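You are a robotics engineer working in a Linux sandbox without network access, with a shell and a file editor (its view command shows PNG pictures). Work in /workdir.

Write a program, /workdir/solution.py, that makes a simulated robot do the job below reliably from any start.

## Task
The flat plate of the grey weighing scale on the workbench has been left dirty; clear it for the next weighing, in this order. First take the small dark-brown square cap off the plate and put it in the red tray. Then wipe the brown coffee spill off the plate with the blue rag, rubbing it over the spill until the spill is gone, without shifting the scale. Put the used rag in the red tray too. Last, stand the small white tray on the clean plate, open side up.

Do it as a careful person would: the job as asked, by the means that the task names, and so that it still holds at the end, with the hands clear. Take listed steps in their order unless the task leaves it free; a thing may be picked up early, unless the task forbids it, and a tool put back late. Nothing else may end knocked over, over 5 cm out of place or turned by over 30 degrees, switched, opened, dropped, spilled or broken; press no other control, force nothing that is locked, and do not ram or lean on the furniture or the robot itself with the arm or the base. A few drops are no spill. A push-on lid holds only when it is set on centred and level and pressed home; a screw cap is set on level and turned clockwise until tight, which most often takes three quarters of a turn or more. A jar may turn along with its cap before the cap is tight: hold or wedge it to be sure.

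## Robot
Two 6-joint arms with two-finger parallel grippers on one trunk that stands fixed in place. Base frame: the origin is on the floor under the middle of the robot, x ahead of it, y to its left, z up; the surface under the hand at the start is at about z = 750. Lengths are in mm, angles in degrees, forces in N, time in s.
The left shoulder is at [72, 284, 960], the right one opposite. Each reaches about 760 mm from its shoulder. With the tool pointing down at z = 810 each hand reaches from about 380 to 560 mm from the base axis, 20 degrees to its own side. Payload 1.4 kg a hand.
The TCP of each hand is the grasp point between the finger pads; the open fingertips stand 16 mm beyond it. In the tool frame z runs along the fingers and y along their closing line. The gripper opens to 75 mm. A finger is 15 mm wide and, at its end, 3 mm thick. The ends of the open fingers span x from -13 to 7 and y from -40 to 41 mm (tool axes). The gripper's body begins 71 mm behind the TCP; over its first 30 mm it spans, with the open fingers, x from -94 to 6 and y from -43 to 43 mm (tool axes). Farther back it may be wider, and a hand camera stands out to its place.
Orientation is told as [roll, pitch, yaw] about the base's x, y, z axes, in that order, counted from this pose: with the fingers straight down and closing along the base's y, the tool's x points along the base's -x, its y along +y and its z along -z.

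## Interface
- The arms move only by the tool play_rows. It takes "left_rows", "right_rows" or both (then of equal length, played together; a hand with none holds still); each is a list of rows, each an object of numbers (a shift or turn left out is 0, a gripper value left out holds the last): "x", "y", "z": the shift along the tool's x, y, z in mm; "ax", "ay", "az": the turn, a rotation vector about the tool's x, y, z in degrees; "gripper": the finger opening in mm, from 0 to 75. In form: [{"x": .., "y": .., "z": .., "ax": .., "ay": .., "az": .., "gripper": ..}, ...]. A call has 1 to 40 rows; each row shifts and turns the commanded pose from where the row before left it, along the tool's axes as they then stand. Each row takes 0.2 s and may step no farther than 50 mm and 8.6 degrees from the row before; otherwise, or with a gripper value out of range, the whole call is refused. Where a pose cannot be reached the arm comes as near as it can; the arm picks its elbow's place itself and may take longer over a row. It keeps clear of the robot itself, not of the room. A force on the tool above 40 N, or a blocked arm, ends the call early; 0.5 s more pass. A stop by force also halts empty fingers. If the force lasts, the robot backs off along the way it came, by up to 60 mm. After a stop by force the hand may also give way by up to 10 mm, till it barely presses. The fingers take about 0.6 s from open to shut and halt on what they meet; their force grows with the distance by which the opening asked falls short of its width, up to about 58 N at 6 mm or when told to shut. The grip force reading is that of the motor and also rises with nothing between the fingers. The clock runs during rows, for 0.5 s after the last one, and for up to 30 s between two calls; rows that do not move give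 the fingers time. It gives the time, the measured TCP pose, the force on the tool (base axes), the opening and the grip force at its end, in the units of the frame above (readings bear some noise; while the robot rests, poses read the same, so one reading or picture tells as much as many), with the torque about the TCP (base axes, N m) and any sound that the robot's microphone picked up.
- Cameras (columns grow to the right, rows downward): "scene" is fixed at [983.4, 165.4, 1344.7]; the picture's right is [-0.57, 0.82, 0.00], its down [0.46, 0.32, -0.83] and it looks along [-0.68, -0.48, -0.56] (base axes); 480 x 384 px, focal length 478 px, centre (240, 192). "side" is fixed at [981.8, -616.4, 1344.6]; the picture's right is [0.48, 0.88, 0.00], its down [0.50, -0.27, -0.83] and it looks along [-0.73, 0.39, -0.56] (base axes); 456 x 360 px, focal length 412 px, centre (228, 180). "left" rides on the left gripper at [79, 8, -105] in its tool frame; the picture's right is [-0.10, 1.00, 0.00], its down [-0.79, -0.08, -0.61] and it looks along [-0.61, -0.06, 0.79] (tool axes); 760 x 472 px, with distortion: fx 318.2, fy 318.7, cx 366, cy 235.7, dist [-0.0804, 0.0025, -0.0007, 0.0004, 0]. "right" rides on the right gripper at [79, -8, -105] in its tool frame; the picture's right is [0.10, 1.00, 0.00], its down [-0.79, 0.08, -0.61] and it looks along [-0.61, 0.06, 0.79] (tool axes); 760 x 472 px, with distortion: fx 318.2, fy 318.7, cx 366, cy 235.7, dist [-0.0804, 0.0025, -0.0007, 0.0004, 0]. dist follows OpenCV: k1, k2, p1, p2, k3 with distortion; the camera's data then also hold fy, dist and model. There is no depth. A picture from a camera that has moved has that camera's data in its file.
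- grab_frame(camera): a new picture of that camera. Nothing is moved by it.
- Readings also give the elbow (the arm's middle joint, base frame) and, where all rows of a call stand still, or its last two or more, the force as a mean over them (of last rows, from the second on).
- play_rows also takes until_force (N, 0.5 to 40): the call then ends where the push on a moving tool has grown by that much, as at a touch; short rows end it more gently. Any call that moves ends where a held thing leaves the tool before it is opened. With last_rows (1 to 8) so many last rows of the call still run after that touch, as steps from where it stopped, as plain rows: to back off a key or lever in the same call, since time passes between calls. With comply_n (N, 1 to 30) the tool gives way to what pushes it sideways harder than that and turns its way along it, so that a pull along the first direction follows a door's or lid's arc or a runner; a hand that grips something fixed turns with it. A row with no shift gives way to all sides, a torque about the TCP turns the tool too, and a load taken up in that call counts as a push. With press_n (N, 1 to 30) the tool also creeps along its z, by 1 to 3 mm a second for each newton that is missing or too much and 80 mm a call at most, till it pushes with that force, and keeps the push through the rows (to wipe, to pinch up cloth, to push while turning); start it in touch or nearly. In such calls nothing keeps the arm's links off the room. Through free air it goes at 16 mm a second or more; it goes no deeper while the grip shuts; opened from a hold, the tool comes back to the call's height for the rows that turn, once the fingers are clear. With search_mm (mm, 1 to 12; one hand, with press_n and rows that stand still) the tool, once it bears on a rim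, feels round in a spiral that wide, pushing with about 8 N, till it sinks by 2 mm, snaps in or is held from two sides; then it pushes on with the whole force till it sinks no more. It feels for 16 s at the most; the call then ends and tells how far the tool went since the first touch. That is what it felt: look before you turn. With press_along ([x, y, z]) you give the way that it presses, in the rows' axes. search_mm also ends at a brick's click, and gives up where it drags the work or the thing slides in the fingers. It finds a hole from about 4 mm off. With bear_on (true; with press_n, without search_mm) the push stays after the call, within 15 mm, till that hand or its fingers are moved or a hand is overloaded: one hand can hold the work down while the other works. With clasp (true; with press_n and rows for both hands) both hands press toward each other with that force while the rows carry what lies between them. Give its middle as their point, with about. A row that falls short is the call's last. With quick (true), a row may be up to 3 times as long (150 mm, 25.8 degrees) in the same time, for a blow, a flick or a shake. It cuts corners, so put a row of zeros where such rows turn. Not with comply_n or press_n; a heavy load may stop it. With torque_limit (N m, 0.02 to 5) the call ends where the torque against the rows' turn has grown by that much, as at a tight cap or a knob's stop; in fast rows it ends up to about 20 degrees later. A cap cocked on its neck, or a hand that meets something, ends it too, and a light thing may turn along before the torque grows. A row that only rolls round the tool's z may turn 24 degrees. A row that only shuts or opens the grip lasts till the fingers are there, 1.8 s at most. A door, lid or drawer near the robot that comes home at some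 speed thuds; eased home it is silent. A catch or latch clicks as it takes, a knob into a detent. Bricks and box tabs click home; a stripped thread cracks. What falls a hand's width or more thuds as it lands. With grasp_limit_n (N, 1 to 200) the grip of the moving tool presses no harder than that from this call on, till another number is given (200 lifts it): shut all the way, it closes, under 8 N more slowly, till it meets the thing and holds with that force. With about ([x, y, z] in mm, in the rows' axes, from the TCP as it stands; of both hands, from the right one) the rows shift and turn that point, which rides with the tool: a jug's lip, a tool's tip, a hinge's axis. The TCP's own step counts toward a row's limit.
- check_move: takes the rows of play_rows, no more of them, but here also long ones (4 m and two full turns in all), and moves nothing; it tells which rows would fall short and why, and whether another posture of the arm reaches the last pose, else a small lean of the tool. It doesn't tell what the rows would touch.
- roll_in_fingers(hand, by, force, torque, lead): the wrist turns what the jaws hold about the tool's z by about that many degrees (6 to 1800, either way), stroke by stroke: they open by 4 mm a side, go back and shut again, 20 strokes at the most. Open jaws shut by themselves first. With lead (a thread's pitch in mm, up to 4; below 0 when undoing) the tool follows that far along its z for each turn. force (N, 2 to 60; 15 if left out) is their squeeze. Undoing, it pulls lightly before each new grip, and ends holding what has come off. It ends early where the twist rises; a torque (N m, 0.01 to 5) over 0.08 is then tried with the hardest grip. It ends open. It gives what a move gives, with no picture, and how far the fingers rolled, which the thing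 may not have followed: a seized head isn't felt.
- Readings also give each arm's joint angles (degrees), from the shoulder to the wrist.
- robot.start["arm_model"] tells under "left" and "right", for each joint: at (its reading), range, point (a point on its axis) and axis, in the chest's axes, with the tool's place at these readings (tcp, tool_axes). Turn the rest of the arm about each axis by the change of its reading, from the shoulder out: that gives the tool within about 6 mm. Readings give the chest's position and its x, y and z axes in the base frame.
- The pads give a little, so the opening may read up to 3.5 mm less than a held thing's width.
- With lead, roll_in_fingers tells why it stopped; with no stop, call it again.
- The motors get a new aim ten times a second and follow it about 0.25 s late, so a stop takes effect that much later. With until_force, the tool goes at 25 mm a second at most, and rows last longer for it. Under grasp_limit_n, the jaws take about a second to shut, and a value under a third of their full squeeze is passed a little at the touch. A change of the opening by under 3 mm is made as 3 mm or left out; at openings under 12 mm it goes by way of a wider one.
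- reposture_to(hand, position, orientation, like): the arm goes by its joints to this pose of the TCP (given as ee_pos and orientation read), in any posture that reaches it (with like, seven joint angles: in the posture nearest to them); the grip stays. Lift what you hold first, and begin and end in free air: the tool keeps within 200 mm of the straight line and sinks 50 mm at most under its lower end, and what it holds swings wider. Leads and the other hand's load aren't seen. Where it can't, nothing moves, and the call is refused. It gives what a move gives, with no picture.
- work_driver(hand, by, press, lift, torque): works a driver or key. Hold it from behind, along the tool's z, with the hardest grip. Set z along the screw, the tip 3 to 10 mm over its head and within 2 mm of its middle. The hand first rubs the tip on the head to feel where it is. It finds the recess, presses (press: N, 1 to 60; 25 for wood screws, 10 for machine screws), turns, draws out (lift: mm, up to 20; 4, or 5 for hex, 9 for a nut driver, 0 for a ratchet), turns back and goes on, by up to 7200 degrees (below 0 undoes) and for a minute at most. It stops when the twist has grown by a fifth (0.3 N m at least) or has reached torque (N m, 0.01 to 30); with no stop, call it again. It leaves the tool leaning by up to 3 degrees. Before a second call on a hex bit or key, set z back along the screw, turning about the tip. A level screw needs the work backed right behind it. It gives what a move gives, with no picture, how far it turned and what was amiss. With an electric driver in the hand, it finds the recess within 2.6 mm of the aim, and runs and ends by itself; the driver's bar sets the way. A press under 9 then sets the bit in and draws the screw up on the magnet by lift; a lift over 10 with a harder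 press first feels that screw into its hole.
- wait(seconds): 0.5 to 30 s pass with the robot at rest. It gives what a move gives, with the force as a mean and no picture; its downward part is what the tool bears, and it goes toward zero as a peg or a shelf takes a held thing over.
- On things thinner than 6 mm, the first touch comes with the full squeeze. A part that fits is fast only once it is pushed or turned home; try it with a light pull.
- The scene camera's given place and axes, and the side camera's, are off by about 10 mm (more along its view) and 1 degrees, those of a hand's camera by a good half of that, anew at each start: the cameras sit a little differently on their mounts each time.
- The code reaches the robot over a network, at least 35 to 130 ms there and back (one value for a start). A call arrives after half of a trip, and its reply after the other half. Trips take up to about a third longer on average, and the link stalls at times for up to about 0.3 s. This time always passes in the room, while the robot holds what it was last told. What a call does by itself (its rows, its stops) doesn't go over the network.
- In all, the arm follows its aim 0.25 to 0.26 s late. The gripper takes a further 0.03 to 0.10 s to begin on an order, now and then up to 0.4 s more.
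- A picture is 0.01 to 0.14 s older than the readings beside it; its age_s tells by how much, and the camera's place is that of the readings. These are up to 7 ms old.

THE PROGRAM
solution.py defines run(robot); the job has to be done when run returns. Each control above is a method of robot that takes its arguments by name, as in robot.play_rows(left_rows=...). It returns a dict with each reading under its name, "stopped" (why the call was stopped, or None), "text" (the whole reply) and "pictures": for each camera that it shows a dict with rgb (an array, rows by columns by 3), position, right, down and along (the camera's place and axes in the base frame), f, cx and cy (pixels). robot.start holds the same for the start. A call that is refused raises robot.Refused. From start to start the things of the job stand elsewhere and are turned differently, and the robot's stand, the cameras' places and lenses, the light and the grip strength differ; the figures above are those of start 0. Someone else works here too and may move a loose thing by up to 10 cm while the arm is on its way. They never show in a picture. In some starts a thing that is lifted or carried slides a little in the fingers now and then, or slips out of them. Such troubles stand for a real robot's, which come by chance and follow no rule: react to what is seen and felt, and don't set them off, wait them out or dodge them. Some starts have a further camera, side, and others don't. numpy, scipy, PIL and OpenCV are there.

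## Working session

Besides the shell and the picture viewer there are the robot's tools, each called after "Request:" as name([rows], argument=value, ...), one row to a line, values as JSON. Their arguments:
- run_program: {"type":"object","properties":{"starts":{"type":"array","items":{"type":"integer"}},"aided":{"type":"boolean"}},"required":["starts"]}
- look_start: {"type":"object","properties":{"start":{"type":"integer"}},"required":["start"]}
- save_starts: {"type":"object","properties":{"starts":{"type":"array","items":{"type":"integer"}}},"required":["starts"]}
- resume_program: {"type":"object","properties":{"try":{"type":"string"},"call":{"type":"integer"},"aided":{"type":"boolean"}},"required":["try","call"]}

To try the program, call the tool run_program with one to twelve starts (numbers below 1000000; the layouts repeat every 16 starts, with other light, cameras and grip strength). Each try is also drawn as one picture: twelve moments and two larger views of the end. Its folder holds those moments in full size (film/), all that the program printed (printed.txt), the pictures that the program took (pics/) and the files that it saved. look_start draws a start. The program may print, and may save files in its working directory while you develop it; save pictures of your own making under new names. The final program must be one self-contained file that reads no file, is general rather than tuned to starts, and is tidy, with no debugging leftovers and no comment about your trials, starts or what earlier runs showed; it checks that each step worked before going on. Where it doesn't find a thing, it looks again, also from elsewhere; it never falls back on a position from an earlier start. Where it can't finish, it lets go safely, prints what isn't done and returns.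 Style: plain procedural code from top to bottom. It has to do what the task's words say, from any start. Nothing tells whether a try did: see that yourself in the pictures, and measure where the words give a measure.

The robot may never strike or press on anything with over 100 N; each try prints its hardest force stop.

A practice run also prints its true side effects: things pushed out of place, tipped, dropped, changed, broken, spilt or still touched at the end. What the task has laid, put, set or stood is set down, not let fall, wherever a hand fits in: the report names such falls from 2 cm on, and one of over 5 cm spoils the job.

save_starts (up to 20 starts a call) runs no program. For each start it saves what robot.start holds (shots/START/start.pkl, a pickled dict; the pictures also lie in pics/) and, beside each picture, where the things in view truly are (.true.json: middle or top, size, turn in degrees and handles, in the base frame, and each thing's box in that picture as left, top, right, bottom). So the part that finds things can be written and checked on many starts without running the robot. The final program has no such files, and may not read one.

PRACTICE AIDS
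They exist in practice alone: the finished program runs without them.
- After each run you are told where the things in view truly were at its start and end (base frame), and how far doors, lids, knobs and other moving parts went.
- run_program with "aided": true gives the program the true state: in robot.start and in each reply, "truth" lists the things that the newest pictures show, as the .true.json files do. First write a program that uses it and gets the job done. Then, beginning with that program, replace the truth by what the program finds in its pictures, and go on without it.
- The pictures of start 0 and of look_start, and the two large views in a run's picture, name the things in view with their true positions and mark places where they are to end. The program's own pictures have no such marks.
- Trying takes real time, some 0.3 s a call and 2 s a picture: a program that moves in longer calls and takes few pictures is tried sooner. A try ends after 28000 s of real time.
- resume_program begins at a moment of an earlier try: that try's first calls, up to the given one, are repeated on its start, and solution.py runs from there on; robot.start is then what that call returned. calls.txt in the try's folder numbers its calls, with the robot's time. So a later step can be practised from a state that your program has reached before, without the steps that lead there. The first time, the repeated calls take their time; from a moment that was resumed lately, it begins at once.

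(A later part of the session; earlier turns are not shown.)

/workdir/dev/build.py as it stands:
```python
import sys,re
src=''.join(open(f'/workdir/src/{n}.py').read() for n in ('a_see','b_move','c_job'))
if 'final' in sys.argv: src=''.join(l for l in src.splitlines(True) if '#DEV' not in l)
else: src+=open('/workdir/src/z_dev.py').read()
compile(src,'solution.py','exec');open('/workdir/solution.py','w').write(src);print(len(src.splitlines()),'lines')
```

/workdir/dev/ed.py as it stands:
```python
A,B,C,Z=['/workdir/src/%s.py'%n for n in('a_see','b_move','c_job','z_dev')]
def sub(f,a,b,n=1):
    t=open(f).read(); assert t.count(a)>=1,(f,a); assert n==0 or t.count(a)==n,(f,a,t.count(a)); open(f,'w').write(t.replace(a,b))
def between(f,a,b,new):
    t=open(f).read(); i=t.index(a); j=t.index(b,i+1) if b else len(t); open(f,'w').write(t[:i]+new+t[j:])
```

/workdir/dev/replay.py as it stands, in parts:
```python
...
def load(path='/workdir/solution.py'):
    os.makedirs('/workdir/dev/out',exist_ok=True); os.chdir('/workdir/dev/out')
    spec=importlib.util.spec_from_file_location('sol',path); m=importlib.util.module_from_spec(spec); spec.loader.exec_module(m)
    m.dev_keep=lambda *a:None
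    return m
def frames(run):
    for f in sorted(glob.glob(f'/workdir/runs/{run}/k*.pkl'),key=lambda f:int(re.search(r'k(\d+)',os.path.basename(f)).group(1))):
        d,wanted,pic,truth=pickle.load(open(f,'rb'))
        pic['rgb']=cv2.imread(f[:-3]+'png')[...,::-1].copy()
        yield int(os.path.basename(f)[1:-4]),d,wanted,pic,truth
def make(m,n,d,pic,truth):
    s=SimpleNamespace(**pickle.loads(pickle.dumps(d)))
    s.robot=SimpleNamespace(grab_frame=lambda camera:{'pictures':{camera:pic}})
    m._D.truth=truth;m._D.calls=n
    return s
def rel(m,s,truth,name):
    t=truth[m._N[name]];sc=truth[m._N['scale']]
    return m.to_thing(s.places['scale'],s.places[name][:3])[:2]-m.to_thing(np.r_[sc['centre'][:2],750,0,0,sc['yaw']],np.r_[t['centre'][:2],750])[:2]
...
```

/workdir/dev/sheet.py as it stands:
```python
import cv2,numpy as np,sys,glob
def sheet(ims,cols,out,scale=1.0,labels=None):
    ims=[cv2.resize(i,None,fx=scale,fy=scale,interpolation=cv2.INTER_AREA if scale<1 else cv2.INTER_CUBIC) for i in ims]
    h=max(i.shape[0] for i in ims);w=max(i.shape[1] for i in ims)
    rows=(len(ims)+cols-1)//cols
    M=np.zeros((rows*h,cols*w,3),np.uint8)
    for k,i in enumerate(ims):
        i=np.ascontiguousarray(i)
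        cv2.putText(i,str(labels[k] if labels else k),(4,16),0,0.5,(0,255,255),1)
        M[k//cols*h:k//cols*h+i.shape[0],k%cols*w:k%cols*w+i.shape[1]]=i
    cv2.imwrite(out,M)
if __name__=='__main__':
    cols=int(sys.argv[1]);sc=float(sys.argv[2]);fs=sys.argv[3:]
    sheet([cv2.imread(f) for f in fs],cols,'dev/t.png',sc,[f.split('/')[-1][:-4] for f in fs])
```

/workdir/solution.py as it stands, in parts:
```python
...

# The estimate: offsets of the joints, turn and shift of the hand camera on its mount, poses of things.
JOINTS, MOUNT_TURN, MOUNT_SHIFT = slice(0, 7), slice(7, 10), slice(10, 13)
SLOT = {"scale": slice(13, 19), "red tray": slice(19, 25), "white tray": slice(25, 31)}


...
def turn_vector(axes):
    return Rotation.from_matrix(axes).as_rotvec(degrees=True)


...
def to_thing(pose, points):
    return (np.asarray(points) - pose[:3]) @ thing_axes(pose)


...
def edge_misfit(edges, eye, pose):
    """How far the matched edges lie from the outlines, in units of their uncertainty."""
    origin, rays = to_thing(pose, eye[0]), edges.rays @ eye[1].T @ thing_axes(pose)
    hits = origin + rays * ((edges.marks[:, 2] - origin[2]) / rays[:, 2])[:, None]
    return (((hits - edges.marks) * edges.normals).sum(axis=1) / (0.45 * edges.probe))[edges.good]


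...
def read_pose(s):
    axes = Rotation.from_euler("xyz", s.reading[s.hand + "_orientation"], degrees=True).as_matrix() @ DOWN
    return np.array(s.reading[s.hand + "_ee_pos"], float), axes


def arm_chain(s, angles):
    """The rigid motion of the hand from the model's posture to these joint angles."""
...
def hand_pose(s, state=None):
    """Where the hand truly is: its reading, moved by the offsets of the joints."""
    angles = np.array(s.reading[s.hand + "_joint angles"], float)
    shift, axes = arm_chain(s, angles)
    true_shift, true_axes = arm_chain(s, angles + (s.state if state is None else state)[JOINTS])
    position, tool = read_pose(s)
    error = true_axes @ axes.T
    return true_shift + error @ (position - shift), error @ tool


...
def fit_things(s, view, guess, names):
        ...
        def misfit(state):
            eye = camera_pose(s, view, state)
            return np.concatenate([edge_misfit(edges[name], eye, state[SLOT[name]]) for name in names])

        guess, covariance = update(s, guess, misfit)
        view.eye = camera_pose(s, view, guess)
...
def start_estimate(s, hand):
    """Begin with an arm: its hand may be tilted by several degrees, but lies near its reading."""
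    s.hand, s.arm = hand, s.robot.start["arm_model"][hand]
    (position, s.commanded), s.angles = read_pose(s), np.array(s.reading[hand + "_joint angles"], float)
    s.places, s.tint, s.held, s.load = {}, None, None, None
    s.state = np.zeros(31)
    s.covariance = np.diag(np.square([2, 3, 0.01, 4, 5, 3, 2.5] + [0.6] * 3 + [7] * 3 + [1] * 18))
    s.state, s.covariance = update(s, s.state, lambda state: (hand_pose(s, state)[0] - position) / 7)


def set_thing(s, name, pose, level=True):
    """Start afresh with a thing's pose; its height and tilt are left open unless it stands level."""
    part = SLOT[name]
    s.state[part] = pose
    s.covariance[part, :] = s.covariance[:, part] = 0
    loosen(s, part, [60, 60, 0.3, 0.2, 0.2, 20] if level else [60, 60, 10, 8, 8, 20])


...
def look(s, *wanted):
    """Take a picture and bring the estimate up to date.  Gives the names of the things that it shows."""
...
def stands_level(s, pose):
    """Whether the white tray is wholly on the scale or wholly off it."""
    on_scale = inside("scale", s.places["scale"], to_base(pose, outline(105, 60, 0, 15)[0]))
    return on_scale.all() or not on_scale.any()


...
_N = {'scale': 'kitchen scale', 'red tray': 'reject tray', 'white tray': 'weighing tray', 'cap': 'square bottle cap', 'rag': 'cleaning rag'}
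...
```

```bash
cd /workdir && cp solution.py dev/sol_before_shift.py && python3 - <<'EOF'
import sys; sys.path.insert(0,'dev')
from ed import *
sub(A,'''# The estimate: offsets of the joints, turn and shift of the hand camera on its mount, poses of things.
JOINTS, MOUNT_TURN, MOUNT_SHIFT = slice(0, 7), slice(7, 10), slice(10, 13)
SLOT = {"scale": slice(13, 19), "red tray": slice(19, 25), "white tray": slice(25, 31)}
''','''# The estimate: offsets of the joints, turn and shift of the camera on its mount, poses of things, shift of the arm.
JOINTS, MOUNT_TURN, MOUNT_SHIFT = slice(0, 7), slice(7, 10), slice(10, 13)
SLOT = {"scale": slice(13, 19), "red tray": slice(19, 25), "white tray": slice(25, 31)}
ARM_SHIFT = slice(31, 34)
''')
sub(A,'''    angles = np.array(s.reading[s.hand + "_joint angles"], float)
    shift, axes = arm_chain(s, angles)
    true_shift, true_axes = arm_chain(s, angles + (s.state if state is None else state)[JOINTS])
''','''    angles, state = np.array(s.reading[s.hand + "_joint angles"], float), s.state if state is None else state
    shift, axes = arm_chain(s, angles)
    true_shift, true_axes = arm_chain(s, angles + state[JOINTS])
''')
sub(A,'return true_shift + error @ (position - shift), error @ tool','return true_shift + error @ (position - shift) + state[ARM_SHIFT], error @ tool')
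sub(A,'''            return np.concatenate([edge_misfit(edges[name], eye, state[SLOT[name]]) for name in names])
''','''            return np.concatenate([edge_misfit(edges[name], eye, state[SLOT[name]]) for name in names]
                                  + [(hand_pose(s, state)[0] - read_pose(s)[0]) / 20])
''')
sub(A,'s.state = np.zeros(31)','s.state = np.zeros(34)')
sub(A,'[7] * 3 + [1] * 18))','[7] * 3 + [1] * 18 + [25] * 3))')
EOF
python3 dev/build.py; cat > dev/cmp_shift.py <<'EOF'
import sys; sys.path.insert(0,'/workdir/dev')
from replay import *
import scipy.linalg
m=load(sys.argv[1]); new=hasattr(m,'ARM_SHIFT')
for run in sys.argv[2:]:
    s=None;J=[];E=[];R=[];A=[];miss=0
    for n,d,wanted,pic,truth in frames(run):
        t=make(m,n,d,pic,truth)
        if s is None:
            if new and len(t.state)==31:
                old,pl=t.state.copy(),t.places
                t.robot.start={'arm_model':{t.hand:t.arm}}
                t.state=np.r_[old,0,0,0]; p_old=m.hand_pose(t)[0]; tint,ang=t.tint,t.angles
                m.start_estimate(t,t.hand); t.tint,t.angles,t.places=tint,ang,pl
                # keep what the lock learnt: orientation and mount
                t.state[:13]=old[:13]; t.state[31:]=0; t.state[31:]=(m.read_pose(t)[0]-m.hand_pose(t)[0])*[1,1,0]+ (p_old-m.hand_pose(t)[0])*[0,0,1]
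                t.covariance[7:13,7:13]=d['covariance'][7:13,7:13]
                sh=m.hand_pose(t)[0]-p_old
                for k in pl: pl[k][:2]+=sh[:2]; m.set_thing(t,k,pl[k])
        else:
            t.state,t.covariance,t.angles=s.state,s.covariance,s.angles
            rec=t.places;t.places={k:v for k,v in s.places.items() if k in rec}
            for k in rec:
                if k not in m.SLOT: t.places[k]=rec[k]
                elif k not in t.places and s.held==k:
                    t.places[k]=rec[k].copy();t.places[k][:2]+=s.places['scale'][:2]-rec['scale'][:2];m.set_thing(t,k,t.places[k],m.stands_level(t,t.places[k]))
        s=t;p0,a0=m.hand_pose(s);sc0=s.places.get('scale');m.note=lambda *a:None
        found=m.look(s,*wanted);p,a=m.hand_pose(s)
        miss+=len(set(wanted)-found)
        if sc0 is not None and found:
            J.append(m.to_thing(s.places['scale'],p)-m.to_thing(sc0,p0));A.append(np.linalg.norm(m.turn_vector(a@a0.T)))
            E.append(s.places['scale'][:2]-truth[m._N['scale']]['centre'][:2])
            R+=[rel(m,s,truth,k) for k in found if k!='scale' and m._N[k] in truth]
    J,E,R=map(np.array,(J,E,R))
    print(run,'frame max',np.abs(E).max(0),'last',E[-1],'jump rms',np.sqrt((J**2).mean(0)),'max',np.abs(J).max(),'ang %.2f'%np.mean(A),'rel rms',np.sqrt((R**2).mean(0)),'miss',miss,flush=True)
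EOF
RUNS="016_start27 015_start11 015_start7 013_start1 014_start4 016_start18"; (python3 dev/cmp_shift.py /workdir/dev/sol_before_shift.py $RUNS > /tmp/a.txt 2>&1 &  python3 dev/cmp_shift.py /workdir/solution.py $RUNS > /tmp/b.txt 2>&1; wait); cat /tmp/a.txt /tmp/b.txt
```

```text
1387 lines
016_start27 frame max [33.2  5. ] last [33.1 -3.1] jump rms [1.6 2.  2.1] max 9.766821672491346 ang 0.43 rel rms [1.3 0.8] miss 4
015_start11 frame max [30.6 14.9] last [30.1 -6.2] jump rms [1.2 2.4 2. ] max 11.84828102512588 ang 0.30 rel rms [1.4 0.9] miss 1
015_start7 frame max [22.9  4.8] last [22.9 -4.1] jump rms [1.8 1.7 1.8] max 5.947942228800201 ang 0.46 rel rms [1.1 1.8] miss 0
013_start1 frame max [17.4  3.8] last [ 6.  -0.6] jump rms [1.7 1.5 1.1] max 6.963693734137365 ang 0.41 rel rms [1.9 2.6] miss 8
014_start4 frame max [13.7  2.6] last [-11.1   1.2] jump rms [1.7 1.9 1.1] max 10.549559250645203 ang 0.39 rel rms [0.9 1.2] miss 4
016_start18 frame max [7.5 4.3] last [ 0.4 -0.1] jump rms [1.1 2.3 1.1] max 7.6155148953117795 ang 0.40 rel rms [0.8 1.5] miss 6
016_start27 frame max [5.  4.9] last [4.9 1. ] jump rms [1.5 2.4 2.2] max 10.399016090778247 ang 0.45 rel rms [1.3 0.8] miss 4
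015_start11 frame max [ 4.2 16.1] last [ 2.  -0.5] jump rms [1.2 2.3 1.5] max 11.260234308983726 ang 0.32 rel rms [1.2 0.8] miss 2
015_start7 frame max [4.  2.5] last [ 2.4 -1.5] jump rms [1.6 1.8 1.7] max 5.935306494759416 ang 0.47 rel rms [1.1 1.8] miss 0
013_start1 frame max [109.1 140.1] last [-0.5  1.5] jump rms [19.2 42.8  1.3] max 253.2715642830198 ang 0.39 rel rms [ 73.5 219.7] miss 17
014_start4 frame max [2.1 3.8] last [-0.5 -2. ] jump rms [1.4 1.4 0.9] max 5.330686591852057 ang 0.32 rel rms [0.9 1. ] miss 4
016_start18 frame max [1.1 4.2] last [-0.9 -0.4] jump rms [1.1 2.3 1.1] max 7.516515582080606 ang 0.40 rel rms [0.8 1.4] miss 6
```

```bash
cd /workdir && sed 's/m.note=lambda \*a:None/m.note=lambda *a:print("   ",*a) if (a[0].strip() in ("wide","search","fit") and (a[0].strip()=="fit" or a[1]=="scale")) else None;print(n,wanted,d.get("held"))/' dev/cmp_shift.py > dev/cmp_v.py && python3 dev/cmp_v.py /workdir/solution.py 013_start1 2>&1 | sed 's/\[ */[/g; s/  */ /g; s/array//g' | cut -c1-130 | awk '/^[0-9]+ /{printf "\n%s", $0; next}{printf " |%s",$0}' | cut -c1-260 | head -40
```

```text
9 ('scale',) None | wide scale 0.13 0.25 [532.5 319.5 750. 0. 0. 249. ] | search scale -1.0 None | fit {'red tray': ([0.8, 0.9])}
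14 ('scale',) None | wide scale 0.19 0.25 [350. 199.5 750. 0. 0. 39. ] | search scale -1.0 None | fit {'red tray': ([0.9, 1. ])}
18 ('scale',) None | wide scale 0.29 0.25 [90. 479.5 750. 0. 0. 0. ] | search scale 0.19 (([90. , 479.5, 750. , 0. , 0. , 0. ]), True) | fit {'scale': ([0.1, 0.2])}
19 ('red tray',) None | search scale 0.2 (([89. , 471.3, 750. , 0. , 0. , -1.2]), False) | fit {'scale': ([0.1, 0.1])}
23 ('red tray',) None | search scale 0.0 None | fit {'red tray': ([0.8, 0.8])}
24 () None | search scale 0.0 None | fit {'red tray': ([0.8, 0.8])}
25 () None | search scale 0.0 None | fit {'red tray': ([0.8, 0.8])}
29 () None | search scale 0.0 None | fit {'red tray': ([0.2, 0.3])}
35 () None | search scale 0.0 None | fit {'red tray': ([0.1, 0.1])}
37 () None | search scale 0.0 None
40 ('red tray',) cap | search scale 0.0 None
47 ('red tray',) cap | search scale 0.0 (([84. , 471.5, 750. , 0. , 0. , 0.7]), False) | fit {'scale': ([0., 0.]), 'red tray': ([0.7, 0.7])} | fit {'red tray': ([0.7, 0.7])}
57 () None | search scale -0.0 None | fit {'red tray': ([0.7, 0.7])}
58 () None | search scale -0.0 None | fit {'red tray': ([0.7, 0.7])}
62 ('scale', 'white tray') None | wide scale 0.15 0.25 [188.7 346.8 750. 0. 0. 315. ] | search scale -0.01 None | fit {'red tray': ([0.3, 0.3])}
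63 () None | search scale -0.02 None | fit {'red tray': ([0.3, 0.3])}
67 () None | search scale -0.01 None
72 () None | search scale 0.0 None
74 () None | search scale 0.0 None
80 ('scale',) rag | wide scale 0.24 0.25 [190.6 336. 750. 0. 0. 315. ] | search scale -0.05 None
84 ('scale',) rag | wide scale 0.22 0.25 [193.1 336. 750. 0. 0. 315. ] | search scale 0.0 None | fit {'red tray': ([0.3, 0.3])}
93 () rag | search scale 0.0 None | fit {'red tray': ([0.3, 0.3])}
97 ('scale', 'white tray') rag | wide scale 0.24 0.25 [190.8 336.3 750. 0. 0. 315. ] | search scale -0.01 None | fit {'red tray': ([0.6, 0.7])}
98 ('scale',) rag | wide scale 0.25 0.25 [195.5 338.1 750. 0. 0. 315. ] | search scale -0.01 None | fit {'red tray': ([0.6, 0.7])}
102 ('scale',) rag | wide scale 0.21 0.25 [192.8 338.4 750. 0. 0. 315. ] | search scale 0.0 None | fit {'red tray': ([0.3, 0.3])}
111 ('red tray',) rag | search scale 0.0 None | fit {'red tray': ([0.3, 0.3])}
116 ('red tray',) rag | search scale -0.03 None | fit {'red tray': ([0.7, 0.8])}
134 ('red tray',) None | search scale 0.0 None | fit {'red tray': ([0.7, 0.7])}
136 () None | search scale 0.0 None | fit {'red tray': ([0.7, 0.7])}
140 ('scale', 'white tray') None | wide scale 0.21 0.25 [190.5 337.9 750. 0. 0. 315. ] | search scale -0.05 None
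144 ('red tray',) None | search scale 0.0 None | fit {'red tray': ([0.6, 0.7])}
145 () None | search scale 0.0 None | fit {'red tray': ([0.6, 0.7])}
150 () None | search scale 0.0 (([82.4, 468.1, 750. , 0. , 0. , -0.6]), False) | fit {'scale': ([0., 0.]), 'red tray': ([0.6, 0.6])} | fit {'red tray': ([0.6, 0.6])}
153 () None | search scale 0.0 None | fit {'red tray': ([0.6, 0.6])}
155 () None | search scale 0.0 None | fit {'red tray': ([0.5, 0.6])}
161 ('red tray',) rag | search scale 0.0 None | fit {'red tray': ([0.7, 0.7])}
165 ('red tray',) rag | search scale 0.0 None | fit {'red tray': ([0.7, 0.7])}
177 ('red tray',) None | search scale 0.0 None | fit {'red tray': ([0.7, 0.8])}
178 () None | search scale 0.0 None | fit {'red tray': ([0.7, 0.8])}
```

```bash
cd /workdir && python3 dev/sheet.py 3 0.66 runs/013_start1/v009.jpg runs/013_start1/v014.jpg runs/013_start1/v018.jpg runs/013_start1/v019.jpg runs/013_start1/v023.jpg runs/013_start1/v062.jpg; grep "wide scale\|guess" runs/013_start1/log.txt | head -8;  grep "wide scale\|guess" runs/016_start17/log.txt | head -8
```

```text
guess red tray 0.87704927 [255. 130. 750.   0.   0. 132.]
guess scale 0.31707448 [195. 342. 750.   0.   0. 318.]
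guess white tray 0.44046727 [ 51. 490. 750.   0.   0. 174.]
guess rag 0.8813236 [359. 226. 750.   0.   0.  42.]
   wide scale 0.12 0.25 [185. 282. 750.   0.   0. 324.]
   wide scale 0.18 0.25 [360.  204.5 750.    0.    0.   39. ]
   wide scale 0.27 0.25 [220.  349.5 750.    0.    0.  315. ]
   wide scale 0.21 0.25 [203.4 342.3 750.    0.    0.  315. ]
guess red tray 0.8678691 [255. 125. 750.   0.   0. 132.]
guess scale 0.32143646 [195. 333. 750.   0.   0. 318.]
guess white tray 0.9101566 [ 51. 485. 750.   0.   0. 174.]
guess rag 0.9440183 [379. 241. 750.   0.   0.  42.]
   wide scale 0.12 0.25 [365.  240.5 750.    0.    0.  129. ]
   wide scale 0.29 0.25 [195.  340.5 750.    0.    0.  312. ]
   wide scale 0.22 0.25 [201.3 336.7 750.    0.    0.  318. ]
   wide scale 0.09 0.25 [335.8 221.3 750.    0.    0.  219. ]
```

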